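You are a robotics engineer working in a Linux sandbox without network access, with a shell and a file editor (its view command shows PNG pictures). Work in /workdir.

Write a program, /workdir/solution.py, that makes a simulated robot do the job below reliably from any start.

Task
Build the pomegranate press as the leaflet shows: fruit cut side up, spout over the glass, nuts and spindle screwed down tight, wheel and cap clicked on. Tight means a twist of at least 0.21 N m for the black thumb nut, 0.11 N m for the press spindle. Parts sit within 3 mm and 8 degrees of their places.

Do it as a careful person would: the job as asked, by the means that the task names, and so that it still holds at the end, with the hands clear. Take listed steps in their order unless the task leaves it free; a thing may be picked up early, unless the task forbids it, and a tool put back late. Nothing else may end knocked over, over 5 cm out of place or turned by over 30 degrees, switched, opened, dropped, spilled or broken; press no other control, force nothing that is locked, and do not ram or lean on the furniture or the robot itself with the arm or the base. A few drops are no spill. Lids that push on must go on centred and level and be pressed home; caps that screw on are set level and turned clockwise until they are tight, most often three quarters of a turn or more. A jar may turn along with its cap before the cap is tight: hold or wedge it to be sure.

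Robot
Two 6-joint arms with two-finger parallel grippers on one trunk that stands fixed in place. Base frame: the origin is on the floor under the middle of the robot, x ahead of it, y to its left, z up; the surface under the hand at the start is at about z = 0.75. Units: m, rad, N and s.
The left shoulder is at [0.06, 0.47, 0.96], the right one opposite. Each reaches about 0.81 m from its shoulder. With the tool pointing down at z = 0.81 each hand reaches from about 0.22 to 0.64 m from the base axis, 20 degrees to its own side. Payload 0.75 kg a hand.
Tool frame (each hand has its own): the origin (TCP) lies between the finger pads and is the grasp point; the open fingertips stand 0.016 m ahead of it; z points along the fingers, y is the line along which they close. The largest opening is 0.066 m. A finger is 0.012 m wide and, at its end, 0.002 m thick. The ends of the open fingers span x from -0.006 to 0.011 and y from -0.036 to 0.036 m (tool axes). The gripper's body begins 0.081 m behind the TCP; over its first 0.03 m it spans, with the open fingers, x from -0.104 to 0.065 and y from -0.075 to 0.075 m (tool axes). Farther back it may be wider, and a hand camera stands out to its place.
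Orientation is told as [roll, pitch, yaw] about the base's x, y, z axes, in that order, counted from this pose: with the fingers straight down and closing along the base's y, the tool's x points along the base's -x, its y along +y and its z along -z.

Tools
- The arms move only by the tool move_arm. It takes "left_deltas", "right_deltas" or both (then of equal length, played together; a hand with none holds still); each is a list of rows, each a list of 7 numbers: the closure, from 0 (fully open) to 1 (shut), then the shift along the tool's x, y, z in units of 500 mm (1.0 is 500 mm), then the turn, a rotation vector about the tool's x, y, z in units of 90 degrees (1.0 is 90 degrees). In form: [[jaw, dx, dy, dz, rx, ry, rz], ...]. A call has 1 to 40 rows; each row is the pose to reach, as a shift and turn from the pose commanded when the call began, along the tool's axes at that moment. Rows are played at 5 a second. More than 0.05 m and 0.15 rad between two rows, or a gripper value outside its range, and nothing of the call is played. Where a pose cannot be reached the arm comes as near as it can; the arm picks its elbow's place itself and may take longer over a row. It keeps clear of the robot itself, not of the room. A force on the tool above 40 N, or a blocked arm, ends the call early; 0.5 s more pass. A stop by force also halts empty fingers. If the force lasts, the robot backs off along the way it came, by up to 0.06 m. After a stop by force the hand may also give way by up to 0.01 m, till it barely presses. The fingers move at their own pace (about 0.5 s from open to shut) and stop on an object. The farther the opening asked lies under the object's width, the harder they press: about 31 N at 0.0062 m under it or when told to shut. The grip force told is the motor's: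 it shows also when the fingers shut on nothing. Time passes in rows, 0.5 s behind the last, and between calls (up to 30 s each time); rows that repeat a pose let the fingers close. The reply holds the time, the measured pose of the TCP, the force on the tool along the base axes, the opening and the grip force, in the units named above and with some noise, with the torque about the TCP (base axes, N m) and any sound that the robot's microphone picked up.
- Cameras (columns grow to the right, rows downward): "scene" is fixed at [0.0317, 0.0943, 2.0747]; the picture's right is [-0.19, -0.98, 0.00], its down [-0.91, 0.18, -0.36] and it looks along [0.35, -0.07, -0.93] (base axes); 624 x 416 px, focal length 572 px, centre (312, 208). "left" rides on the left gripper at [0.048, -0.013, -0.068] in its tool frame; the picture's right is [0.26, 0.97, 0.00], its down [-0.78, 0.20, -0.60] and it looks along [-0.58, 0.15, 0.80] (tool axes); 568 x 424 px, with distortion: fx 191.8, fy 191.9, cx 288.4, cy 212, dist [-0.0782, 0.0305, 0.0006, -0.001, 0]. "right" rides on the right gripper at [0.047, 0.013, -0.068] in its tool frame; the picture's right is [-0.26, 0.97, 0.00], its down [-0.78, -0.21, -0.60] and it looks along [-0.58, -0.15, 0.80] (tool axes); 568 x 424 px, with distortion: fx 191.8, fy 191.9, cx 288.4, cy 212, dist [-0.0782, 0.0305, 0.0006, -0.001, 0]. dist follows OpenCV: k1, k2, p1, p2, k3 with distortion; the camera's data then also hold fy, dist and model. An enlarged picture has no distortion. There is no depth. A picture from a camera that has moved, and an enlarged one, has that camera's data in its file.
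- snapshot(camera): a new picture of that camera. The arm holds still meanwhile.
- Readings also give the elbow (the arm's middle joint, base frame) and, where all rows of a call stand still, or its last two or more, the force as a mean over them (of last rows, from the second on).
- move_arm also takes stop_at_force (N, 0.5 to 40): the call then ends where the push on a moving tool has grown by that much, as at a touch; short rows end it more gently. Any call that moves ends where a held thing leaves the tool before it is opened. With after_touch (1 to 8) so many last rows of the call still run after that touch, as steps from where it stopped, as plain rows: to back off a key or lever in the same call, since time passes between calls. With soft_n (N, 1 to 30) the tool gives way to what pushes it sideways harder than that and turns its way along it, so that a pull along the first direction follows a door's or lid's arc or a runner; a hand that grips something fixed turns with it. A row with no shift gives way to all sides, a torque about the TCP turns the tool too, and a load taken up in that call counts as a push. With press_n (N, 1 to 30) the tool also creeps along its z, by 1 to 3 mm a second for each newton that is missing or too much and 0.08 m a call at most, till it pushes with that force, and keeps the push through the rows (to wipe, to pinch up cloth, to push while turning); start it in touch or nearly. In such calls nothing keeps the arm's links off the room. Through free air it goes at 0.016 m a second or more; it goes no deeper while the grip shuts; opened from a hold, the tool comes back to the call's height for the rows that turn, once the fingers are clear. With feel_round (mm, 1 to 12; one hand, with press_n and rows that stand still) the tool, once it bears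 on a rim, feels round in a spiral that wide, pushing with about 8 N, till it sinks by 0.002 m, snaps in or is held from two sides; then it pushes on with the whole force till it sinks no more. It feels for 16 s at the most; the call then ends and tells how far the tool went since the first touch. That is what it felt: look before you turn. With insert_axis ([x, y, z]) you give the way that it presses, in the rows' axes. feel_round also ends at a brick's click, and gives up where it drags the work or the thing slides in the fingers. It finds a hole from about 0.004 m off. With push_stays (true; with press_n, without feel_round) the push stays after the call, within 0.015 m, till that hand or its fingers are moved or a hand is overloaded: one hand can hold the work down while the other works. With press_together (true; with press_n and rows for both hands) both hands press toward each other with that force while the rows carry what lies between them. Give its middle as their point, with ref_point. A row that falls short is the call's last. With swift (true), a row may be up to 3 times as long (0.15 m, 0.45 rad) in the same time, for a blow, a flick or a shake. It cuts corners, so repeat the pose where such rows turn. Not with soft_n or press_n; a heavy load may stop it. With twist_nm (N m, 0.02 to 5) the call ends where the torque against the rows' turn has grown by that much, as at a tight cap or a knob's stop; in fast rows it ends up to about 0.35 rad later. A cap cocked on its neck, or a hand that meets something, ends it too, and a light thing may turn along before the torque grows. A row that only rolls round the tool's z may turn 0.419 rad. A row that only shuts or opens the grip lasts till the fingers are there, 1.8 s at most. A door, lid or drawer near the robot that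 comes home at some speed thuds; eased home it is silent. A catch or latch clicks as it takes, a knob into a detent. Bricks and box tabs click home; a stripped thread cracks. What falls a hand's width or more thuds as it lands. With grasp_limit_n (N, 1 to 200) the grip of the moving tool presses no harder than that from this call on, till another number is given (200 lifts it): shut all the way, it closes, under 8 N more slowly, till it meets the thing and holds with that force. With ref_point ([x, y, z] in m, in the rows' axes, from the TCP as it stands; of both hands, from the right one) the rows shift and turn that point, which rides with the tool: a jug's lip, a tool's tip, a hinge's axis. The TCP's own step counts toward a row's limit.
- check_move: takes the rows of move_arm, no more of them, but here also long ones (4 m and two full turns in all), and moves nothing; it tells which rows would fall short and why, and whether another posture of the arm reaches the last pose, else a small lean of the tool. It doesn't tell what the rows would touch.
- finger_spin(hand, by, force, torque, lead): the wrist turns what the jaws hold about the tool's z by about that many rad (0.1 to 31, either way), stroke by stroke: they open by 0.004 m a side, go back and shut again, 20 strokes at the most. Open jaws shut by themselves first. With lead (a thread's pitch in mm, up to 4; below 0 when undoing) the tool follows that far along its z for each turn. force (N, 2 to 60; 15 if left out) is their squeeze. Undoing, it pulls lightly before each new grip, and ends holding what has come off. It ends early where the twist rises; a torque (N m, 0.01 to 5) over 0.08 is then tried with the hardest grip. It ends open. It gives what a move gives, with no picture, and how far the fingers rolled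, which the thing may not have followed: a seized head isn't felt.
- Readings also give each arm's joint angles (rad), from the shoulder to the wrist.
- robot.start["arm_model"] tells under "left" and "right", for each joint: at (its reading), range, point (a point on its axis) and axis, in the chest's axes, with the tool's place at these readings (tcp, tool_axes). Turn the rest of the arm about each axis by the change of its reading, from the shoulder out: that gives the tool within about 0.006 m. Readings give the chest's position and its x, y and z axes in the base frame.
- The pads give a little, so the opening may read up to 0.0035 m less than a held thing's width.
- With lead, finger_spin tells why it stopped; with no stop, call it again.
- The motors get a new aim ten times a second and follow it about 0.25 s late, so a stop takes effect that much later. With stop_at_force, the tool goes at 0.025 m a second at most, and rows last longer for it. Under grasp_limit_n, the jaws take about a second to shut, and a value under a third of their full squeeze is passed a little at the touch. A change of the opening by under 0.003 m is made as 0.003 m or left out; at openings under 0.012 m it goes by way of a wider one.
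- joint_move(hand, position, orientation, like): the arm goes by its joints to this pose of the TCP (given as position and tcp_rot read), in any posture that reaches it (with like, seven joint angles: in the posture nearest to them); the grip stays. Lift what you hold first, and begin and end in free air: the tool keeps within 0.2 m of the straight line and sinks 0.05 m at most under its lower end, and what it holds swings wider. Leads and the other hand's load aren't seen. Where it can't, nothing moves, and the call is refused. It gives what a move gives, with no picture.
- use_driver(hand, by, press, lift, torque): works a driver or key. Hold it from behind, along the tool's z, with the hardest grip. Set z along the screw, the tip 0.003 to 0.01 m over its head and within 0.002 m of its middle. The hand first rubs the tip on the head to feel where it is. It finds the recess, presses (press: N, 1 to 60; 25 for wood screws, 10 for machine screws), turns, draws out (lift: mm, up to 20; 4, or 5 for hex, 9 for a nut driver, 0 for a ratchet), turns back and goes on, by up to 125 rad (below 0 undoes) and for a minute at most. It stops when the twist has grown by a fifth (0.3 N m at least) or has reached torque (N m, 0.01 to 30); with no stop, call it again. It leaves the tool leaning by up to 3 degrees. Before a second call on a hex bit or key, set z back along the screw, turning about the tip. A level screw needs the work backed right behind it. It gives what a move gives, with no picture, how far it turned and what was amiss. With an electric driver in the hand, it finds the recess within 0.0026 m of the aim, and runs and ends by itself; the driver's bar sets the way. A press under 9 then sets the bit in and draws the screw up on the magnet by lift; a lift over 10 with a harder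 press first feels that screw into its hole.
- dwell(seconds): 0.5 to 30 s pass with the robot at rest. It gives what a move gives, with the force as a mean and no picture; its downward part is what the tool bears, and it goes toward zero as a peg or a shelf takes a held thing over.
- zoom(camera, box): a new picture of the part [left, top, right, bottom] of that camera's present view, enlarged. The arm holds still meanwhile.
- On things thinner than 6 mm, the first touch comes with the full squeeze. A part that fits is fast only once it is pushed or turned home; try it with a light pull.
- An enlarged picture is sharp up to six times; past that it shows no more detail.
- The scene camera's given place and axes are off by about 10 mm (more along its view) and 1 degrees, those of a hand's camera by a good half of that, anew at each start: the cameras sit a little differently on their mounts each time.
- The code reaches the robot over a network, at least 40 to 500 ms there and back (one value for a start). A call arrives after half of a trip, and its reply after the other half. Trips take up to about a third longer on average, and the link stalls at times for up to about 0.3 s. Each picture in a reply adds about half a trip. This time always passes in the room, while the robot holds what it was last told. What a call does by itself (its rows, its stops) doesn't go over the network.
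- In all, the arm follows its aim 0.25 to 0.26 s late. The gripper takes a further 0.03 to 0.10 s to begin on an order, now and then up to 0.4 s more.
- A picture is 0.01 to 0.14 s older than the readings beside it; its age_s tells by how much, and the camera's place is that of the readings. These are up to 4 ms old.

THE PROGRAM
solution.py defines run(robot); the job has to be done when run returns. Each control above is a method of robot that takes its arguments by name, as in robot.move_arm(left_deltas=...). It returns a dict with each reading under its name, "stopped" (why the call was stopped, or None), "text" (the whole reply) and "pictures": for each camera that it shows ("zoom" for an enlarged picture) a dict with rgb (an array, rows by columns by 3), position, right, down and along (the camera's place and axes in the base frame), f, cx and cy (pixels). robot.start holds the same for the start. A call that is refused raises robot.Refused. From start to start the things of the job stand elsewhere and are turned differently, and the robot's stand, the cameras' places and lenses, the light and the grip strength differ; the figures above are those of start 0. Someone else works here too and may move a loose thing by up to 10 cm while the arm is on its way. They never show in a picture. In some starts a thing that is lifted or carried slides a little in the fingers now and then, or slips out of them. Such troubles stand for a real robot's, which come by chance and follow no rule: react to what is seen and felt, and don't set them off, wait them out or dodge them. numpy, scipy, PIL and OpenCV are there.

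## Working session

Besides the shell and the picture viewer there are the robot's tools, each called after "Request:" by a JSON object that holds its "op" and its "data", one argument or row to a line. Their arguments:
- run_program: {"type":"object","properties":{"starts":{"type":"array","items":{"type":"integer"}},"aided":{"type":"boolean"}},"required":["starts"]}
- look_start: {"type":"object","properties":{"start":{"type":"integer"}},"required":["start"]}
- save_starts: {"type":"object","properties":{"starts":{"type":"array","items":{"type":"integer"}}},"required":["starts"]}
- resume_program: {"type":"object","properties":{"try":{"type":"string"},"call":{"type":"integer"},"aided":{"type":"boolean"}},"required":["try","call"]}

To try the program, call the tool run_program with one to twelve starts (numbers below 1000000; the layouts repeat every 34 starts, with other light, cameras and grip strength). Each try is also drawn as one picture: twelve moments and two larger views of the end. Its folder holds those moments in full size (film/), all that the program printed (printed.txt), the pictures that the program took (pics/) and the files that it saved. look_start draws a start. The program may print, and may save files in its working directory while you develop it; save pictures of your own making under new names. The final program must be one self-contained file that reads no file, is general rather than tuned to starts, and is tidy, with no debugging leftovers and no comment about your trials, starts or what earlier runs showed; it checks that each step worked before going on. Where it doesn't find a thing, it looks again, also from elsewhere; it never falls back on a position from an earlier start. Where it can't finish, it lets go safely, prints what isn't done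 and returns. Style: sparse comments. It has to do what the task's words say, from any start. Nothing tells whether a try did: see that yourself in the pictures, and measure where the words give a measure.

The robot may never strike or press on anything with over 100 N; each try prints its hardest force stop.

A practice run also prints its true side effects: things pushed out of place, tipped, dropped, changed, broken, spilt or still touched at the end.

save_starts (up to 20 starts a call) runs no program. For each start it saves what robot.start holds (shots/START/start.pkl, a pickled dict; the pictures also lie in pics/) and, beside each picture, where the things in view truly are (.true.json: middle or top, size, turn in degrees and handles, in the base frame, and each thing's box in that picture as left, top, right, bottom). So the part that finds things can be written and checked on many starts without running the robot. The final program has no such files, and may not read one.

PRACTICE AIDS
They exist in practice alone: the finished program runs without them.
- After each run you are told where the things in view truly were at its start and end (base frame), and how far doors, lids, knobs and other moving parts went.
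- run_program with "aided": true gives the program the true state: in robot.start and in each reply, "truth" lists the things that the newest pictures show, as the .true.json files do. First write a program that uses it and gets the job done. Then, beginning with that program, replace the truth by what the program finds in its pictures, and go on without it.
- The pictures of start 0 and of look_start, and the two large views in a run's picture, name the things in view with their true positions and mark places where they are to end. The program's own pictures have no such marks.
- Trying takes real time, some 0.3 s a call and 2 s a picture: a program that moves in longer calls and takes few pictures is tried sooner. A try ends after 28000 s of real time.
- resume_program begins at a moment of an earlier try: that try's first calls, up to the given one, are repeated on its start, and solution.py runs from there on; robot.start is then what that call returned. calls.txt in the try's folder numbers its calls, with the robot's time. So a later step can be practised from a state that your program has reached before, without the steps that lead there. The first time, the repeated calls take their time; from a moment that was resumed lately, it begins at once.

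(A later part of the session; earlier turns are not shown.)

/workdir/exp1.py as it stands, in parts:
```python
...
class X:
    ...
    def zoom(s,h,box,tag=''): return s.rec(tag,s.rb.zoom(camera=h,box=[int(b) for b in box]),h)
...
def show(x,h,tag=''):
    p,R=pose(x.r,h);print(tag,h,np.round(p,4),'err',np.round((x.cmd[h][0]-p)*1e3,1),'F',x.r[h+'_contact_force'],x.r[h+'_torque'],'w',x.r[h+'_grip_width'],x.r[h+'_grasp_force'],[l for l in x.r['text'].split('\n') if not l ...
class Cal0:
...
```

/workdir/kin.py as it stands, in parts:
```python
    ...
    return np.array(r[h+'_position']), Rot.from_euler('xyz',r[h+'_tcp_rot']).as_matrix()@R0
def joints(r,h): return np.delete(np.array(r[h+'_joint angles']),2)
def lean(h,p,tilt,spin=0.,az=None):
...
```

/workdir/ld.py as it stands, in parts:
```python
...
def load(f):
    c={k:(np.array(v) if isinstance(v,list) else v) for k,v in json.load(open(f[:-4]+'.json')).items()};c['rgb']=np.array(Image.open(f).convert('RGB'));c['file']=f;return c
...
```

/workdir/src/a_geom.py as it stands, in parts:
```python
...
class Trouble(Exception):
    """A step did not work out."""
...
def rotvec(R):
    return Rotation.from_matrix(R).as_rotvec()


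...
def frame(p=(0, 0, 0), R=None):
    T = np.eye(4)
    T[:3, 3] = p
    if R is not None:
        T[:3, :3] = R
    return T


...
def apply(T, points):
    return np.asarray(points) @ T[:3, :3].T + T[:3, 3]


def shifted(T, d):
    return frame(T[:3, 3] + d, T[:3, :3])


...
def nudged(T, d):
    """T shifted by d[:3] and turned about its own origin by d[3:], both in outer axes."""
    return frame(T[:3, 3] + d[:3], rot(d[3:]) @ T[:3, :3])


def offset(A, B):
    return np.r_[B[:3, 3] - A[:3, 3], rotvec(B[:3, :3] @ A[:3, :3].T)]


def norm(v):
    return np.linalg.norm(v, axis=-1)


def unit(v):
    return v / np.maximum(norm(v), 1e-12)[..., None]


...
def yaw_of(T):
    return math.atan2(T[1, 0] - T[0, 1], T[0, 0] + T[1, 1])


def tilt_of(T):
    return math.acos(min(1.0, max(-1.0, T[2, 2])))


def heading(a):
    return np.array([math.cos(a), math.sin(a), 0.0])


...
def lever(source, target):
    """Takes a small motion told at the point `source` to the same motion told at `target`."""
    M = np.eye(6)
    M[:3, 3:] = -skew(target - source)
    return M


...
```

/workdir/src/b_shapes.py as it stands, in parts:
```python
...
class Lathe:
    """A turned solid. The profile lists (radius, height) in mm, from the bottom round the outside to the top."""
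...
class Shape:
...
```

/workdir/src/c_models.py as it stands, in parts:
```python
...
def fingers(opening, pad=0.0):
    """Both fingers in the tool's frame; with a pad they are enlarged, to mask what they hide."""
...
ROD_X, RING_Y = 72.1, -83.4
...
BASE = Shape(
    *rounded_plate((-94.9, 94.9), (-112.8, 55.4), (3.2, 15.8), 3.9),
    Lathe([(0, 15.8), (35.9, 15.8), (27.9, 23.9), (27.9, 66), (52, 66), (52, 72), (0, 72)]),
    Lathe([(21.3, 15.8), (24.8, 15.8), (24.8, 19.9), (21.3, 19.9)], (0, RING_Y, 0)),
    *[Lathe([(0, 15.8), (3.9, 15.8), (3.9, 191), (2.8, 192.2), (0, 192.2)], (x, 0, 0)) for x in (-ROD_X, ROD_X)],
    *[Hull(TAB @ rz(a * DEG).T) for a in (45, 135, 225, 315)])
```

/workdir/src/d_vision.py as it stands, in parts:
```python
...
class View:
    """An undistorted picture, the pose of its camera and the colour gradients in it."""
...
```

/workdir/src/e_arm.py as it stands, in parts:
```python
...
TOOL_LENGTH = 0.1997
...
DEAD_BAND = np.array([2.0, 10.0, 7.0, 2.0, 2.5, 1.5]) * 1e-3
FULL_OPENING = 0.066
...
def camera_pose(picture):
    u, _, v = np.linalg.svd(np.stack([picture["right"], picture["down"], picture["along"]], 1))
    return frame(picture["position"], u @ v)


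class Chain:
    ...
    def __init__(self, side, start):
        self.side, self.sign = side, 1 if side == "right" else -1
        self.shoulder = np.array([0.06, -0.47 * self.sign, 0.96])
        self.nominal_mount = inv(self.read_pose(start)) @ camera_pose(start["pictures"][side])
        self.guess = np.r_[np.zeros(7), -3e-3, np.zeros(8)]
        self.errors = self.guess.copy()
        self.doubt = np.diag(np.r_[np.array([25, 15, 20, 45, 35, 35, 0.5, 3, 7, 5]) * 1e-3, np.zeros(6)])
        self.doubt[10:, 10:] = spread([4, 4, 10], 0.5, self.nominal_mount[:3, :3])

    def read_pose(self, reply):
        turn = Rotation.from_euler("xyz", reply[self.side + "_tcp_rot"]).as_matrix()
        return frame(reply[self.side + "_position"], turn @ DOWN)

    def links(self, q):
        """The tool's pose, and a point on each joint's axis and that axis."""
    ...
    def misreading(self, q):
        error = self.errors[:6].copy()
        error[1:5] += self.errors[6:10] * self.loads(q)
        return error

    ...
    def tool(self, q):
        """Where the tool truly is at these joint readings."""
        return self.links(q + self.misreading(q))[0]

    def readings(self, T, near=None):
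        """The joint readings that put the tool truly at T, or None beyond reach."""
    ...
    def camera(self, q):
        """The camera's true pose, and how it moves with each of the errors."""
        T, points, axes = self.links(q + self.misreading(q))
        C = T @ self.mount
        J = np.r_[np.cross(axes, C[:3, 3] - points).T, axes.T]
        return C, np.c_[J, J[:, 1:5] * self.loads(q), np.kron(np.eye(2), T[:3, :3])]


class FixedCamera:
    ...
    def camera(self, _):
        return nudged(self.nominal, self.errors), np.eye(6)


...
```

View /workdir/v/a.png

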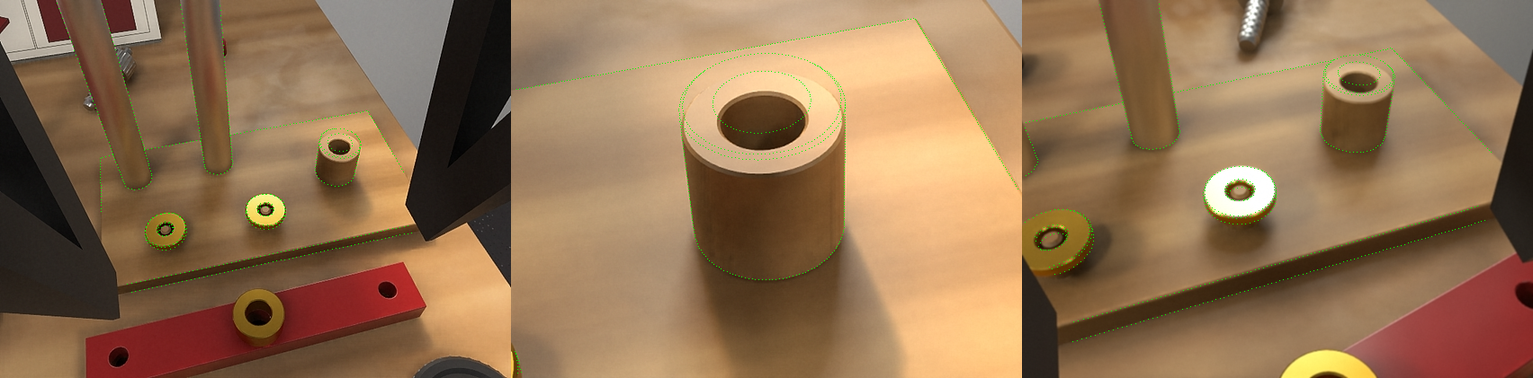

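```bash
cd /workdir; cat >> src/c_models.py <<'E'
RACK = Shape(box((-99.7, 99.7), (-51.8, 51.8), (0, 9.8)),
             Lathe([(6.8, 10), (13, 10), (13, 33.4), (12.4, 34), (6.8, 34)], (55.3, 0.4, 0), faint=(0,)))
RACK_SEATS = {"washer": [(-60, -28, 18), (0, -28, 18)], "column": [(-75, 25.5, 10), (-20, 25.5, 10)]}


def post(radius, low, high, x=0.0, y=0.0, wall=0.0):
    """An obstacle is a row of: middle, half sizes, corner radius, wall (0 if solid), bottom and top."""
    return np.array([x, y, 0, 0, radius, wall, low, high]) * MM


def block(x, y, low, high):
    return np.array([np.mean(x), np.mean(y), (x[1] - x[0]) / 2, (y[1] - y[0]) / 2, 0, 0, low, high]) * MM


class Kind:
    """What a thing looks like, the room it takes and where it is gripped; lengths in mm.

    It is gripped `width` wide at the height `at`, on its axis or, by a wall, `aside` from it.
    `symmetry` is the turn after which it looks the same, 0 for a round thing.
    """

    def __init__(self, shape, room, width=0, at=0, aside=0, spare=9, force=200, symmetry=0):
        self.shape, self.room, self.force, self.symmetry = shape, np.array(room), force, symmetry
        self.width, self.at, self.aside = width * MM, at * MM, aside * MM
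        self.open = min(width + 2 * spare, 66) * MM
        self.top = self.room[:, 7].max()
        self.radius = (norm(np.abs(self.room[:, :2]) + self.room[:, 2:4]) + self.room[:, 4]).max()
        ring = np.array([heading(a) for a in np.arange(12) * math.tau / 12])[:, :2]
        skin = []
        for x, y, hx, hy, r, _, low, high in self.room:
            plan = [(u, v) for u in np.linspace(-hx, hx, 2 + int(hx * 150)) for v in np.linspace(-hy, hy, 2 + int(hy * 150))]
            for z in np.linspace(low, high, 2 + int((high - low) * 60)):
                skin += [(x + u, y + v, z) for u, v in (ring * r if r else plan)]
        self.skin = np.array(skin)


def turned(profile, clear=False, **options):
    return Shape(Lathe(profile, **options), clear=clear)


KINDS = {
    "base": Kind(BASE, [block((-95, 95), (-113, 56), 0, 16), post(52, 16, 79), post(25, 16, 20, y=RING_Y),
                        post(5, 16, 192, -ROD_X), post(5, 16, 192, ROD_X)], symmetry=math.tau),
    "rack": Kind(RACK, [block((-100, 100), (-52, 52), 0, 10), post(13, 10, 34, 55.3),
                        *[post(5, 10, 21, x, y) for x, y, _ in RACK_SEATS["washer"]],
                        *[post(4, 10, 50, x, y) for x, y, _ in RACK_SEATS["column"]]], symmetry=math.tau),
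    "glass": Kind(turned([(0, 0), (20, 0), (19.85, 41.3), (19, 42), (18.2, 41.3), (17, 7.3), (0, 7.3)], clear=True),
                  [post(20, 0, 42)], 40, 31, force=15),
    "strainer": Kind(turned([(0, 0), (14, 0), (16.5, 12), (24.5, 12), (24.5, 15.3), (24.6, 21.4), (24, 22), (22, 22),
                             (21.4, 21.5), (21.4, 17), (16.7, 16), (16.2, 15.3), (15.6, 13.1), (13.1, 0.5), (0, 0.5)],
                            faint=(1, 2, 9), rough=(1,)),
                     [post(16.5, 0, 12), post(24.6, 12, 22)], 49, 18, force=20),
    "pan": Kind(Shape(Lathe([(0, 0), (45.5, 0), (46, 2.5), (46, 19.4), (45.5, 20), (43.6, 20), (43.1, 19.4), (43.1, 4),
                             (4.1, 4), (4.1, 8.6), (2.4, 10.1), (0, 10.1)], faint=(1, 7)),
                      box((-7.85, -5.6), (-80, -45.5), (4.7, 12)), box((5.6, 7.85), (-80, -45.5), (4.7, 12)),
                      box((-7.85, 7.85), (-80, -45.5), (3.1, 4.7))),
                [post(46, 0, 4), post(46, 0, 20, wall=3), post(4, 4, 10), block((-8, 8), (-80, -46), 3, 12)],
                3, 12, aside=44.5, spare=7, symmetry=math.tau),
    "disc": Kind(turned([(5, 0), (29, 0.5), (29, 8.5), (28.5, 9), (5.5, 9), (5, 8.5)]), [post(29, 0, 9)], 58, 7.5),
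    "fruit": Kind(turned([(0, 0), (14, 0), (21, 4.2), (25.8, 10.7), (28, 18), (28.1, 26.2), (0, 26.2)], faint=(1, 2, 3, 4)),
                  [post(22, 0, 8), post(28, 8, 27)], 56, 22, force=6),
    "basket": Kind(turned([(30.5, 0.3), (34, 0.4), (34, 49.4), (33.45, 50), (31, 50), (30.5, 49.4)]),
                   [post(34, 0, 50, wall=3.5)], 3.5, 44, aside=32.25, spare=7),
    "plate": Kind(turned([(0, 0), (29, 0.2), (29, 4.9), (28.1, 6), (9, 6), (9, 29.1), (8, 30), (0, 30)]),
                  [post(29, 0, 6), post(9, 6, 30)], 18, 20),
    "column": Kind(turned([(4.4, 0), (9.5, 0.5), (9.5, 139.3), (8.9, 140), (5.1, 140), (4.35, 139.2)], faint=(0,)),
                   [post(9.5, 0, 140)], 19, 120),
    "crossbar": Kind(Shape(box((-88, 88), (-13.85, 13.85), (0.2, 13.8)),
                           *[Lathe([(0, 13.8), (4.6, 13.8), (4.6, 13.81), (0, 13.81)], (x, 0, 0), faint=(1,)) for x in (-ROD_X, ROD_X)],
                           Lathe([(6.45, 13.8), (13, 13.8), (13, 25.4), (12.4, 26), (7.05, 26), (6.45, 25.4)], faint=(0,))),
                     [block((-88, 88), (-14, 14), 0, 14), post(13, 14, 26)], 26, 21.5, symmetry=math.pi),
    "washer": Kind(turned([(4.55, 0), (12, 0.45), (12, 3.4), (11.5, 4), (5.1, 4), (4.55, 3.4)], faint=(0,)),
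                   [post(12, 0, 4)], 24, 4.5, spare=6),
    "nut": Kind(turned([(4.3, 0), (9, 0), (9, 5.3), (16, 5.3), (16, 15.4), (15.4, 16), (4.9, 16), (4.3, 15.4)], faint=(0, 2)),
                [post(9, 0, 5), post(16.3, 5, 16)], 32, 11),
    "spindle": Kind(turned([(0, 0), (3.8, 0), (5.4, 3), (5.4, 42), (13, 42), (13, 58), (4, 58), (4, 64), (3, 65), (0, 65)],
                           faint=(2, 3), rough=(2,)),
                    [post(6, 0, 42), post(13, 42, 58), post(4, 58, 65)], 26, 50),
    "wheel": Kind(turned([(0, 0), (9, 0), (9, 5), (29.1, 5), (29.1, 12.9), (27.1, 15), (23, 15), (21, 13), (5, 13), (5, 18.8),
                          (4, 20), (0, 20)], faint=(1, 2)),
                  [post(9, 0, 5), post(29.2, 5, 15), post(5, 15, 20)], 58, 10.5),
    "cap": Kind(turned([(0, 0), (10.1, 0.3), (10.2, 11.5), (7.25, 14.5), (0, 14.5)]), [post(10.3, 0, 15)], 20, 8),
}


class Thing:
    def __init__(self, name):
        self.name, self.kind = name, KINDS[name]
        self.T = None
        self.seat = None

    def obstacles(self, T=None):
        """The thing's obstacle rows in the room, each followed by the cosine and sine of its turn."""
        T, rows = self.T if T is None else T, []
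        for x, y, hx, hy, r, wall, low, high in self.kind.room:
            ends, yaw = apply(T, [(x, y, low), (x, y, high)]), yaw_of(T)
            if tilt_of(T) > 8 * DEG:
                run = ends[1] - ends[0]
                girth = r + math.hypot(hx, hy)
                slope = girth * math.sin(tilt_of(T))
                hx, hy, r, wall, yaw = norm(run[:2]) / 2 + girth * abs(T[2, 2]), girth, 0, 0, math.atan2(run[1], run[0])
                ends[:, 2] = ends[:, 2].min() - slope, ends[:, 2].max() + slope
            rows.append([*ends.mean(0)[:2], hx, hy, r, wall, *ends[:, 2], math.cos(yaw), math.sin(yaw)])
        return np.array(rows)
E
cat >> src/e_arm.py <<'E'


class Dropped(Trouble):
    """The held thing left the fingers."""


class Arm(Chain):
    """Moves one arm by wanted joint readings, leading each joint by the dead band of its friction."""

    def __init__(self, robot, side):
        super().__init__(side, robot.start)
        self.robot, self.lens = robot, robot.start["pictures"][side]
        self.lag, self.jaw = np.zeros(6), 0.0
        self.held = self.grip = None
        self.read(robot.start)

    def read(self, reply):
        near = np.delete(np.array(reply[self.side + "_joint angles"], float), 2)
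        q = self.joints(self.read_pose(reply), near)
        self.q = near if q is None or np.abs(q - near).max() > 0.1 else q
        self.opening = reply[self.side + "_grip_width"]
        self.force = np.array(reply[self.side + "_contact_force"])
        self.reply = reply

    @property
    def T(self):
        return self.tool(self.q)

    def rows(self, path, lead=True):
        """The rows that take the arm through these joint readings, and the joint aim that they end on."""
        origin = inv(self.links(self.q + self.lag)[0])
        play, last, rows = np.clip(self.lag, -DEAD_BAND, DEAD_BAND), self.q, []
        for q in path:
            play = play + (DEAD_BAND * np.sign(q - last) - play) * np.minimum(1, np.abs(q - last) / 1.5e-3)
            T, last = origin @ self.links(q + play * lead)[0], q
            rows.append([self.jaw, *(T[:3, 3] / 0.5), *(rotvec(T[:3, :3]) / (math.pi / 2))])
        return rows, last + play * lead

    def took(self, reply, aim=None, free=True):
        self.read(reply)
        self.lag = np.zeros(6) if aim is None or reply["stopped"] else aim - self.q
        if free:
            self.lag = np.clip(self.lag, -DEAD_BAND, DEAD_BAND)
        if self.held and self.opening < self.held.kind.width - max(6 * MM, 0.2 * self.held.kind.width) or self.lost(reply):
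            raise Dropped(f"the {self.held.name} left the fingers")

    def lost(self, reply):
        return self.held is not None and any(word in str(reply["stopped"]) for word in ("left", "slip", "lost", "drop"))

    def play(self, path, free=True, lead=True, **options):
        while path:
            turn = np.cumsum(norm(np.diff([self.q] + path, axis=0)))
            count = max(1, min(40, int((turn < 2.2).sum())))
            rows, aim = self.rows(path[:count], lead)
            path = path[count:]
            self.took(self.robot.move_arm(**{self.side + "_deltas": rows}, **options), aim, free)
            if self.reply["stopped"]:
                if free and "stop_at_force" not in options:
                    raise Trouble(f"the {self.side} arm was stopped: {self.reply['stopped']}")
                return

    def paced(self, legs, speed):
        """One joint reading per row along the legs, easing in and out of each."""
        path = []
        for leg in legs:
            poses = [self.links(q)[0] for q in leg]
            moves = np.array([offset(A, B) for A, B in zip(poses, poses[1:])])
            cost = np.max([norm(moves[:, :3]) / speed, norm(moves[:, 3:]) / 0.1, np.abs(np.diff(leg, axis=0)).max(1) / 0.14], 0)
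            marks = np.r_[0, np.cumsum(cost + 1e-9)]
            if marks[-1] < 0.01:
                continue
            count = int(marks[-1] + 2.0)
            strides = np.minimum(1, 0.4 * np.minimum(np.arange(count) + 1, count - np.arange(count)))
            while strides.sum() < marks[-1]:
                strides = np.insert(strides, count // 2, 1)
            stops = np.cumsum(strides) / strides.sum() * marks[-1]
            path += list(np.array([np.interp(stops, marks, joint) for joint in np.transpose(leg)]).T)
        return path

    def follow(self, legs, speed=0.034, **options):
        path = self.paced(legs, speed)
        if path:
            self.play(path + path[-1:], **options)

    def leg(self, q, B, turns=0):
        """Joint readings from q to the pose B, the wrist going straight and the tool turning about the vertical."""
        A = self.tool(q)
        swing = yaw_of(B @ inv(A)) + turns * math.tau
        lean = rotvec(rz(-swing) @ B[:3, :3] @ A[:3, :3].T)
        start, end = (T[:3, 3] - T[:3, 2] * TOOL_LENGTH for T in (A, B))
        count = int(max(norm(end - start) / 0.012, (abs(swing) + norm(lean)) / 0.07)) + 1
        path = [q]
        for s in np.arange(1, count + 1) / count:
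            R = rz(s * swing) @ rot(s * lean) @ A[:3, :3]
            q = self.readings(frame(start + s * (end - start) + R[:, 2] * TOOL_LENGTH, R), q)
            if q is None or np.abs(q - path[-1]).max() > 0.45:
                return None
            path.append(q)
        return path

    def line(self, T, speed=0.02, **options):
        leg = self.leg(self.q, T)
        if leg is None:
            raise Trouble(f"the {self.side} arm cannot go there")
        self.follow([leg], speed, **options)

    def stray(self, T, point):
        """What is left to go to T, told at a point that rides with the tool."""
        now = self.T
        return np.r_[apply(T, point) - apply(now, point), rotvec(T[:3, :3] @ now[:3, :3].T)]

    def settle(self, T, point=(0, 0, 0.01), within=0.4 * MM, rise=0.0, slack=1.0 * MM, tries=8):
        """Closes in on T in small steps, coming down from `rise` above it, till the point is in place."""
        for step in range(tries):
            gap = self.stray(T, point)
            if norm(gap[:2]) < within and abs(gap[2]) < slack and norm(gap[3:]) < 0.6 * DEG:
                break
            if gap[2] < -slack:
                gap[2] = min(gap[2] + max(0.0, rise - (step + 1) * 2 * MM), 0)
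            elif gap[2] < slack:
                gap[2] = -0.3 * MM
            gap[3:] *= 0.6
            now = self.T
            q = self.readings(nudged(now, lever(apply(now, point), now[:3, 3]) @ gap), self.q)
            if q is None:
                break
            self.play([q, q])
        log(f"settle {step} {np.round(self.stray(T, point) / np.repeat([MM, DEG], 3), 1)}")  #DBG
        return norm(self.stray(T, point)[:2])

    def set_jaw(self, opening, force=None):
        self.jaw = float(np.clip(1 - opening / FULL_OPENING, 0, 1))
        options = {} if force is None else {"grasp_limit_n": force}
        self.read(self.robot.move_arm(**{self.side + "_deltas": [[self.jaw, 0, 0, 0, 0, 0, 0]] * 2}, **options))

    def look(self, points, margin=1.15):
        """An enlarged picture of the hand's camera that takes in these points."""
        lens, size = self.lens, np.array(self.lens["rgb"].shape[1::-1])
        local = apply(inv(self.camera(self.q)[0]), points)
        slope = np.clip(local[:, :2] / np.maximum(local[:, 2:], 0.02), -1.3, 1.3)
        r2 = np.minimum((slope ** 2).sum(1, keepdims=True), 1.5)
        pixels = slope * (1 + lens["dist"][0] * r2 + lens["dist"][1] * r2 ** 2) * lens["f"] + (lens["cx"], lens["cy"])
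        share = np.clip((np.ptp(pixels, axis=0) * margin / size).max(), 1 / 6, 0.75)
        corner = np.clip((pixels.min(0) + pixels.max(0) - share * size) / 2, 0, (1 - share) * size)
        window = [int(v) for v in (*corner, *(corner + share * size))]
        for _ in range(3):
            before = self.links(self.q)[0]
            reply = self.robot.zoom(camera=self.side, box=window)
            picture = reply["pictures"]["zoom"]
            seen = camera_pose(picture) @ inv(self.nominal_mount)
            q = self.joints(seen, self.q)
            self.q = self.q if q is None else q
            if norm(offset(before, seen)[:3]) < 0.5 * MM:
                break
        return View(picture, self.camera(self.q)[0])

    def blockers(self):
        return [(fingers(self.opening, 1.5), self.T)]
E
cat > src/f_plan.py <<'E'


# ---------------------------------------------------------------- keeping clear

def distances(points, obstacles):
    """Signed distance from each point to the nearest obstacle or to the table."""
    x, y, hx, hy, r, wall, low, high, c, s = obstacles.T
    dx, dy, z = points[:, :1] - x, points[:, 1:2] - y, points[:, 2:]
    u, v = np.abs(c * dx + s * dy) - hx, np.abs(c * dy - s * dx) - hy
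    side = np.hypot(np.maximum(u, 0), np.maximum(v, 0)) + np.minimum(np.maximum(u, v), 0) - r
    side = np.where(wall > 0, np.abs(side + wall / 2) - wall / 2, side)
    over = np.maximum(low - z, z - high)
    gap = np.hypot(np.maximum(side, 0), np.maximum(over, 0)) + np.minimum(np.maximum(side, over), 0)
    return np.minimum(gap.min(1, initial=1.0), points[:, 2] - TABLE)


def finger_skin():
    points = []
    for z in (15.5, 11, 6, 0, -7, -15, -23, -31, -40, -50, -60):
        s = (15.5 - max(z, -40)) / 55.5
        low, high = (-1.6 - 20.4 * s, 8.4 + 10.5 * s) if z > -45 else (-29, 26)
        points += [(x, y, z) for x in np.linspace(low, high, 3 + 2 * (z < -10)) for y in (5.5 * s, 1.8 + 24.6 * s)]
    return np.array(points) * MM


def hand_balls():
    """Balls (middle and radius) that fill the gripper's body, its camera and its housing, with a margin."""
    balls = [(x, y, -96, 21) for x in (-10, 10) for y in np.linspace(-60, 60, 7)]
    balls += [(x, y, z, 20) for x, z in ((32, -85), (52, -76)) for y in (-14, 14)]
    balls += [(x, y, z, 22) for x, z in ((-35, -122), (-60, -127), (-88, -116), (-82, -135)) for y in (-10, 10)]
    balls += [(0, 0, z, 42) for z in (-125, -150, -175, -200)]
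    return np.array(balls) * MM


FINGER_SKIN, HAND_BALLS = finger_skin(), hand_balls()


def clearance(arm, q, obstacles, opening, load=None, exempt=None):
    """How near the fingers, the held thing's points or the arm come to the obstacles.

    The fingers are not checked against the `exempt` obstacles, which they are meant to touch.
    """
    T, joints, _ = arm.links(q + arm.misreading(q))
    tips = np.vstack([(FINGER_SKIN + (0, opening / 2, 0)) * (1, side, 1) for side in (-1, 1)])
    tips = apply(T, tips if load is None else np.vstack([tips, load]))
    limb = joints[3] + np.linspace(0.1, 1, 8)[:, None] * (joints[2] - joints[3])
    bulk = np.vstack([apply(T, HAND_BALLS[:, :3]), limb])
    everything = obstacles if exempt is None else np.vstack([obstacles, exempt])
    return min(distances(tips, obstacles).min(), (distances(bulk, everything) - np.r_[HAND_BALLS[:, 3], [0.04] * 8]).min())


def lifted(arm, q, height):
    """The leg that raises the tool to a height, drawing it in toward the shoulder where it must."""
    T = arm.tool(q)
    inward = unit((arm.shoulder - T[:3, 3] + T[:3, 2] * TOOL_LENGTH) * (1, 1, 0))
    for pull in (0, 0.01, 0.025, 0.05, 0.09):
        leg = arm.leg(q, shifted(T, UP * max(height - T[2, 3], 0) + inward * pull))
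        if leg is not None:
            return leg, pull > 0
    return None, False


def route(arm, start, goal, obstacles, opening, load=None, gap=0.012):
    """Legs from one set of joint readings to another: up no higher than needed, across, and down."""
    ends = [arm.tool(q) for q in (start, goal)]
    floor = [clearance(arm, q, obstacles, opening, load) for q in (start, goal)]

    def clear(leg, least):
        return all(clearance(arm, q, obstacles, opening, load) >= least for q in leg[::-1])

    low, high = sorted(T[2, 3] for T in ends)
    for height in [low] + list(np.arange(high, 1.2, 0.02)):
        (up, _), (down, _) = lifted(arm, start, height), lifted(arm, goal, height)
        if up is None or down is None:
            break
        options = [arm.leg(up[-1], arm.tool(down[-1]), turns) for turns in (0, 1, -1)]
        options = [leg for leg in options if leg is not None and np.abs(leg[-1] - down[-1]).max() < 0.05]
        if load is None:
            options.append(list(np.linspace(up[-1], down[-1], 2 + int(np.abs(up[-1] - down[-1]).max() / 0.03))))
        least = [min(f - 1.5 * MM, 4 * MM) for f in floor]
        for across in options:
            if clear(across, gap) and clear(up, least[0]) and clear(down, least[1]):
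                return [up, across, down[::-1]]
    return None
E
python3 - <<'E'
import pickle
for n in range(20):
    s=pickle.load(open(f'/workdir/shots/{n}/start.pkl','rb'));c=s['pictures']['scene']
    print(n,s['left_position'],s['right_position'],c['position'],c['f'],c['rgb'].shape[:2],s['left_grip_width'])
E
```

```text
0 [0.3472, 0.0572, 0.9994] [0.4151, -0.3138, 1.0308] [0.0317 0.0943 2.0747] 571.5 (416, 624) 0.0661
1 [0.3513, 0.0126, 0.9764] [0.3751, -0.3427, 1.0089] [ 0.2545 -0.1067  1.8046] 415.9 (416, 624) 0.066
2 [0.3428, 0.0821, 1.0366] [0.3377, -0.2461, 1.099] [0.0972 0.1176 2.0941] 571.1 (416, 624) 0.0659
3 [0.3378, 0.0979, 0.9765] [0.3106, -0.1685, 1.0996] [0.2531 0.1757 1.7651] 521.5 (416, 624) 0.0659
4 [0.3404, 0.0916, 1.0176] [0.3725, -0.1873, 1.006] [ 0.0511 -0.6893  1.875 ] 571.5 (416, 624) 0.0659
5 [0.3464, 0.064, 1.0089] [0.3564, -0.2159, 1.0103] [0.1245 0.0588 2.1377] 571.5 (416, 624) 0.066
6 [0.3113, 0.166, 1.0632] [0.3329, -0.1158, 0.9777] [0.2924 0.0621 1.7764] 403.6 (416, 624) 0.0659
7 [0.3345, 0.1108, 0.9779] [0.3024, -0.1835, 1.0898] [0.2783 0.1277 1.8251] 419.2 (416, 624) 0.0659
8 [0.3356, 0.1061, 1.0183] [0.2964, -0.1918, 1.1034] [0.1239 0.098  1.7412] 522.8 (416, 624) 0.0661
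9 [0.2864, 0.0289, 1.0592] [0.3554, -0.2799, 1.0375] [ 0.2201 -0.0597  1.7567] 471.5 (416, 624) 0.066
10 [0.3505, 0.027, 0.9752] [0.3303, -0.2558, 1.0424] [ 0.0982 -0.0128  1.7779] 528.2 (416, 624) 0.066
11 [0.2683, 0.1083, 1.0857] [0.2631, -0.1178, 1.0717] [-0.0928 -0.5725  1.8878] 571.5 (416, 624) 0.0659
12 [0.3549, 0.2197, 1.068] [0.3329, -0.1139, 1.0489] [0.1884 0.3201 1.7869] 494.5 (416, 624) 0.0659
13 [0.3331, 0.1143, 1.0335] [0.3314, -0.1188, 1.0464] [0.0987 0.3978 2.0699] 571.5 (416, 624) 0.066
14 [0.2807, 0.0658, 1.0669] [0.3205, -0.2688, 1.0723] [0.2798 0.0361 1.83  ] 436.2 (416, 624) 0.066
15 [0.4506, 0.307, 1.0003] [0.3363, -0.1045, 0.9761] [0.2746 0.0675 1.7569] 412.2 (416, 624) 0.0661
16 [0.2811, 0.064, 1.0482] [0.3664, -0.1984, 1.0295] [0.1474 0.2443 1.7701] 497.5 (416, 624) 0.066
17 [0.2847, 0.0444, 1.066] [0.3178, -0.2724, 1.0982] [0.127  0.0984 1.7634] 571.5 (416, 624) 0.0659
18 [0.3447, 0.0699, 0.9757] [0.4224, -0.2291, 0.9977] [0.113  0.0287 1.7552] 481.5 (416, 624) 0.066
19 [0.3482, 0.0493, 0.9754] [0.3528, -0.222, 1.0187] [0.0789 0.1016 1.7299] 429.9 (416, 624) 0.0659
```

```bash
cd /workdir && ls -la . src && wc -l src/* && cat src/a_geom.py src/b_shapes.py
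```

```text
.:
total 244
drwxr-xr-x  9 agent agent  4096 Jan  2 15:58 .
drwxr-xr-x 22 root  root   4096 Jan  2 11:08 ..
drwxr-xr-x  2 agent agent  4096 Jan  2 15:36 __pycache__
-rw-r--r--  1 agent agent  2485 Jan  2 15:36 cal0.pkl
-rw-r--r--  1 agent agent 48239 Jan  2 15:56 cal1_0.pkl
-rw-r--r--  1 agent agent 48239 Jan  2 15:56 cal1_14.pkl
-rw-r--r--  1 agent agent 48239 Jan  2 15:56 cal1_7.pkl
-rw-r--r--  1 agent agent   851 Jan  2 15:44 dev.py
-rw-r--r--  1 agent agent  3702 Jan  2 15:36 exp1.py
-rw-r--r--  1 agent agent  2543 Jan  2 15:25 fitarm.py
-rw-r--r--  1 agent agent  2176 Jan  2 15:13 kin.py
-rw-r--r--  1 agent agent   315 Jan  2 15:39 ld.py
-rw-r--r--  1 agent agent  8126 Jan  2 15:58 meas.py
-rw-r--r--  1 agent agent   592 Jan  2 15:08 mont.py
drwxr-xr-x  2 agent agent  4096 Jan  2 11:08 pics
-rw-r--r--  1 agent agent   995 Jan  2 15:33 plot.py
drwxr-xr-x 15 agent agent  4096 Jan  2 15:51 runs
-rw-r--r--  1 agent agent  4488 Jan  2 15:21 sfm.py
drwxr-xr-x 22 agent agent  4096 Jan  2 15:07 shots
-rw-r--r--  1 agent agent  1483 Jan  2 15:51 solution.py
drwxr-xr-x  2 agent agent  4096 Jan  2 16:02 src
drwxr-xr-x  3 agent agent  4096 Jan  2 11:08 start0
-rw-r--r--  1 agent agent   886 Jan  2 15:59 t.py
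-rw-r--r--  1 agent agent   440 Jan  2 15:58 tmp.pkl
drwxr-xr-x  2 agent agent  4096 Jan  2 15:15 v

src:
total 68
drwxr-xr-x 2 agent agent  4096 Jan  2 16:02 .
drwxr-xr-x 9 agent agent  4096 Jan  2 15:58 ..
-rw-r--r-- 1 agent agent  2699 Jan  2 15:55 a_geom.py
-rw-r--r-- 1 agent agent  5403 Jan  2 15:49 b_shapes.py
-rw-r--r-- 1 agent agent  8806 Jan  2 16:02 c_models.py
-rw-r--r-- 1 agent agent  9309 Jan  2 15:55 d_vision.py
-rw-r--r-- 1 agent agent 16089 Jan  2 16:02 e_arm.py
-rw-r--r-- 1 agent agent  4213 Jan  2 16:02 f_plan.py
  123 src/a_geom.py
  105 src/b_shapes.py
  139 src/c_models.py
  179 src/d_vision.py
  337 src/e_arm.py
   84 src/f_plan.py
  967 total
"""Builds the pomegranate press with two arms, guided by the scene camera and the hand cameras."""
import itertools
import math

import cv2
import numpy as np
from scipy.ndimage import maximum_filter
from scipy.spatial import ConvexHull
from scipy.spatial.transform import Rotation

MM = 0.001
DEG = math.pi / 180
TABLE = 0.75
UP = np.array([0.0, 0.0, 1.0])
HANDS = ("left", "right")


class Trouble(Exception):
    """A step did not work out."""


# ---------------------------------------------------------------- poses

def rot(v):
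    return cv2.Rodrigues(np.array(v, float))[0]


def rotvec(R):
    return Rotation.from_matrix(R).as_rotvec()


def rx(a):
    c, s = math.cos(a), math.sin(a)
    return np.array([[1, 0, 0], [0, c, -s], [0, s, c]])


def ry(a):
    c, s = math.cos(a), math.sin(a)
    return np.array([[c, 0, s], [0, 1, 0], [-s, 0, c]])


def rz(a):
    c, s = math.cos(a), math.sin(a)
    return np.array([[c, -s, 0], [s, c, 0], [0, 0, 1]])


def frame(p=(0, 0, 0), R=None):
    T = np.eye(4)
    T[:3, 3] = p
    if R is not None:
        T[:3, :3] = R
    return T


def inv(T):
    return frame(-T[:3, :3].T @ T[:3, 3], T[:3, :3].T)


def apply(T, points):
    return np.asarray(points) @ T[:3, :3].T + T[:3, 3]


def shifted(T, d):
    return frame(T[:3, 3] + d, T[:3, :3])


def raised(T, height):
    return shifted(T, UP * height)


def nudged(T, d):
    """T shifted by d[:3] and turned about its own origin by d[3:], both in outer axes."""
    return frame(T[:3, 3] + d[:3], rot(d[3:]) @ T[:3, :3])


def offset(A, B):
    return np.r_[B[:3, 3] - A[:3, 3], rotvec(B[:3, :3] @ A[:3, :3].T)]


def norm(v):
    return np.linalg.norm(v, axis=-1)


def unit(v):
    return v / np.maximum(norm(v), 1e-12)[..., None]


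def wrap(a):
    return (a + math.pi) % math.tau - math.pi


def yaw_of(T):
    return math.atan2(T[1, 0] - T[0, 1], T[0, 0] + T[1, 1])


def tilt_of(T):
    return math.acos(min(1.0, max(-1.0, T[2, 2])))


def heading(a):
    return np.array([math.cos(a), math.sin(a), 0.0])


def skew(v):
    return np.array([[0, -v[2], v[1]], [v[2], 0, -v[0]], [-v[1], v[0], 0]])


def lever(source, target):
    """Takes a small motion told at the point `source` to the same motion told at `target`."""
    M = np.eye(6)
    M[:3, 3:] = -skew(target - source)
    return M


def spread(shift, turn, R=None):
    """Square root of a pose's covariance, from standard deviations in mm and degrees along R's axes."""
    L = np.diag(np.r_[np.ones(3) * shift * MM, np.ones(3) * turn * DEG])
    return L if R is None else np.kron(np.eye(2), R) @ L


def root(covariance):
    values, vectors = np.linalg.eigh(covariance)
    return vectors * np.sqrt(np.maximum(values, 0))


# ---------------------------------------------------------------- solids

class Lathe:
    """A turned solid. The profile lists (radius, height) in mm, from the bottom round the outside to the top."""

    def __init__(self, profile, at=(0, 0, 0), R=None, faint=(), rough=()):
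        self.profile = np.array(profile, float) * MM
        self.T = frame(np.array(at) * MM, R)
        self.rims = [v for i, v in enumerate(self.profile) if v[0] > 0 and i not in faint]
        pairs = list(zip(self.profile, np.roll(self.profile, -1, 0)))
        self.flanks = [(a, b) for i, (a, b) in enumerate(pairs) if b[1] - a[1] > 1.4 * MM and i not in rough]
        self.flats = np.array([(a[1], *sorted((a[0], b[0]))) for a, b in pairs if a[1] == b[1]]).reshape(-1, 3)
        self.cones = np.array([(*a, *(b - a)) for a, b in pairs if a[1] != b[1] and a[0] + b[0] > 0])
        radius, low, high = self.profile[:, 0].max(), self.profile[:, 1].min(), self.profile[:, 1].max()
        self.corners = apply(self.T, list(itertools.product((-radius, radius), (-radius, radius), (low, high))))

    def edges(self, eye, step):
        eye = apply(inv(self.T), eye)
        points, tangents = [np.zeros((0, 3))], [np.zeros((0, 3))]
        for r, z in self.rims:
            a = np.linspace(0, math.tau, max(12, int(math.tau * r / step)), endpoint=False)
            points.append(np.c_[r * np.cos(a), r * np.sin(a), np.full(len(a), z)])
            tangents.append(np.c_[-np.sin(a), np.cos(a), 0 * a])
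        for (r0, z0), (r1, z1) in self.flanks:
            c = (r0 + (r1 - r0) * (eye[2] - z0) / (z1 - z0)) / max(math.hypot(eye[0], eye[1]), 1e-9)
            for side in (-1, 1) if abs(c) < 0.9 else ():
                out = heading(math.atan2(eye[1], eye[0]) + side * math.acos(c))
                line = line_samples(out * (r0 + 3e-5) + UP * z0, out * (r1 + 3e-5) + UP * z1, step)
                points.append(line[0])
                tangents.append(line[1])
        return apply(self.T, np.vstack(points)), np.vstack(tangents) @ self.T[:3, :3].T

    def hides(self, points, eye):
        P = apply(inv(self.T), points)
        D = apply(inv(self.T), eye) - P
        start = (0.5 * MM / norm(D))[:, None]
        px, py, pz, dx, dy, dz = (v[:, None] for v in (*P.T, *D.T))
        with np.errstate(divide="ignore", invalid="ignore"):
            t = (self.flats[:, 0] - pz) / dz
            r = np.hypot(px + t * dx, py + t * dy)
            hidden = ((t > start) & (t < 1) & (r > self.flats[:, 1]) & (r < self.flats[:, 2])).any(1)
            r0, z0, run, rise = self.cones.T
            k0, k1 = r0 + run / rise * (pz - z0), run / rise * dz
            a, b, c = dx * dx + dy * dy - k1 * k1, px * dx + py * dy - k0 * k1, px * px + py * py - k0 * k0
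            width = np.sqrt(b * b - a * c)
            for t in ((-b - width) / a, (-b + width) / a):
                along = (pz + t * dz - z0) / rise
                hidden |= ((t > start) & (t < 1) & (along > 0) & (along < 1)).any(1)
        return hidden


class Hull:
    """A convex solid, given by its corners in mm."""

    def __init__(self, corners, sharp=True):
        self.corners = np.array(corners, float) * MM
        hull = ConvexHull(self.corners)
        self.planes = np.unique(hull.equations.round(7), axis=0)
        creases = [tuple(np.intersect1d(hull.simplices[i], hull.simplices[j]))
                   for i, neighbours in enumerate(hull.neighbors) for j in neighbours
                   if sharp and hull.equations[i, :3] @ hull.equations[j, :3] < 0.9]
        self.lines = [self.corners[list(pair)] for pair in sorted(set(creases))]

    def edges(self, eye, step):
        lines = [(np.zeros((0, 3)), np.zeros((0, 3)))] + [line_samples(a, b, step) for a, b in self.lines]
        return np.vstack([p for p, _ in lines]), np.vstack([t for _, t in lines])

    def hides(self, points, eye):
        depth = points @ self.planes[:, :3].T + self.planes[:, 3] + 0.05 * MM
        rate = (eye - points) @ self.planes[:, :3].T
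        t = -depth / np.where(rate == 0, 1e-12, rate)
        return np.where(rate < 0, t, 0).max(1, initial=0) < np.where(rate >= 0, t, 1).min(1, initial=1)


def line_samples(a, b, step):
    n = max(1, int(norm(b - a) / step))
    return a + (np.arange(n)[:, None] + 0.5) / n * (b - a), np.tile(unit(b - a), (n, 1))


def box(x, y, z, R=None, sharp=True):
    corners = np.array(list(itertools.product(x, y, z)), float)
    return Hull(corners if R is None else corners @ R.T, sharp)


class Shape:
    def __init__(self, *solids, clear=False):
        self.solids, self.clear = solids, clear
        self.corners = np.vstack([s.corners for s in solids])
        self.middle = (self.corners.min(0) + self.corners.max(0)) / 2
        self.reach = norm(self.corners - self.middle).max()

    def edges(self, eye, step):
        parts = [s.edges(eye, step) for s in self.solids]
        return np.vstack([p for p, _ in parts]), np.vstack([t for _, t in parts])

    def hides(self, points, eye):
        hidden = np.zeros(len(points), bool)
        rays = points - eye
        nearest = np.clip(rays @ (self.middle - eye) / (rays * rays).sum(1), 0, 1)
        close = np.flatnonzero(norm(eye + rays * nearest[:, None] - self.middle) < self.reach)
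        for solid in self.solids if len(close) and not self.clear else ():
            hidden[close] |= solid.hides(points[close], eye)
        return hidden
```

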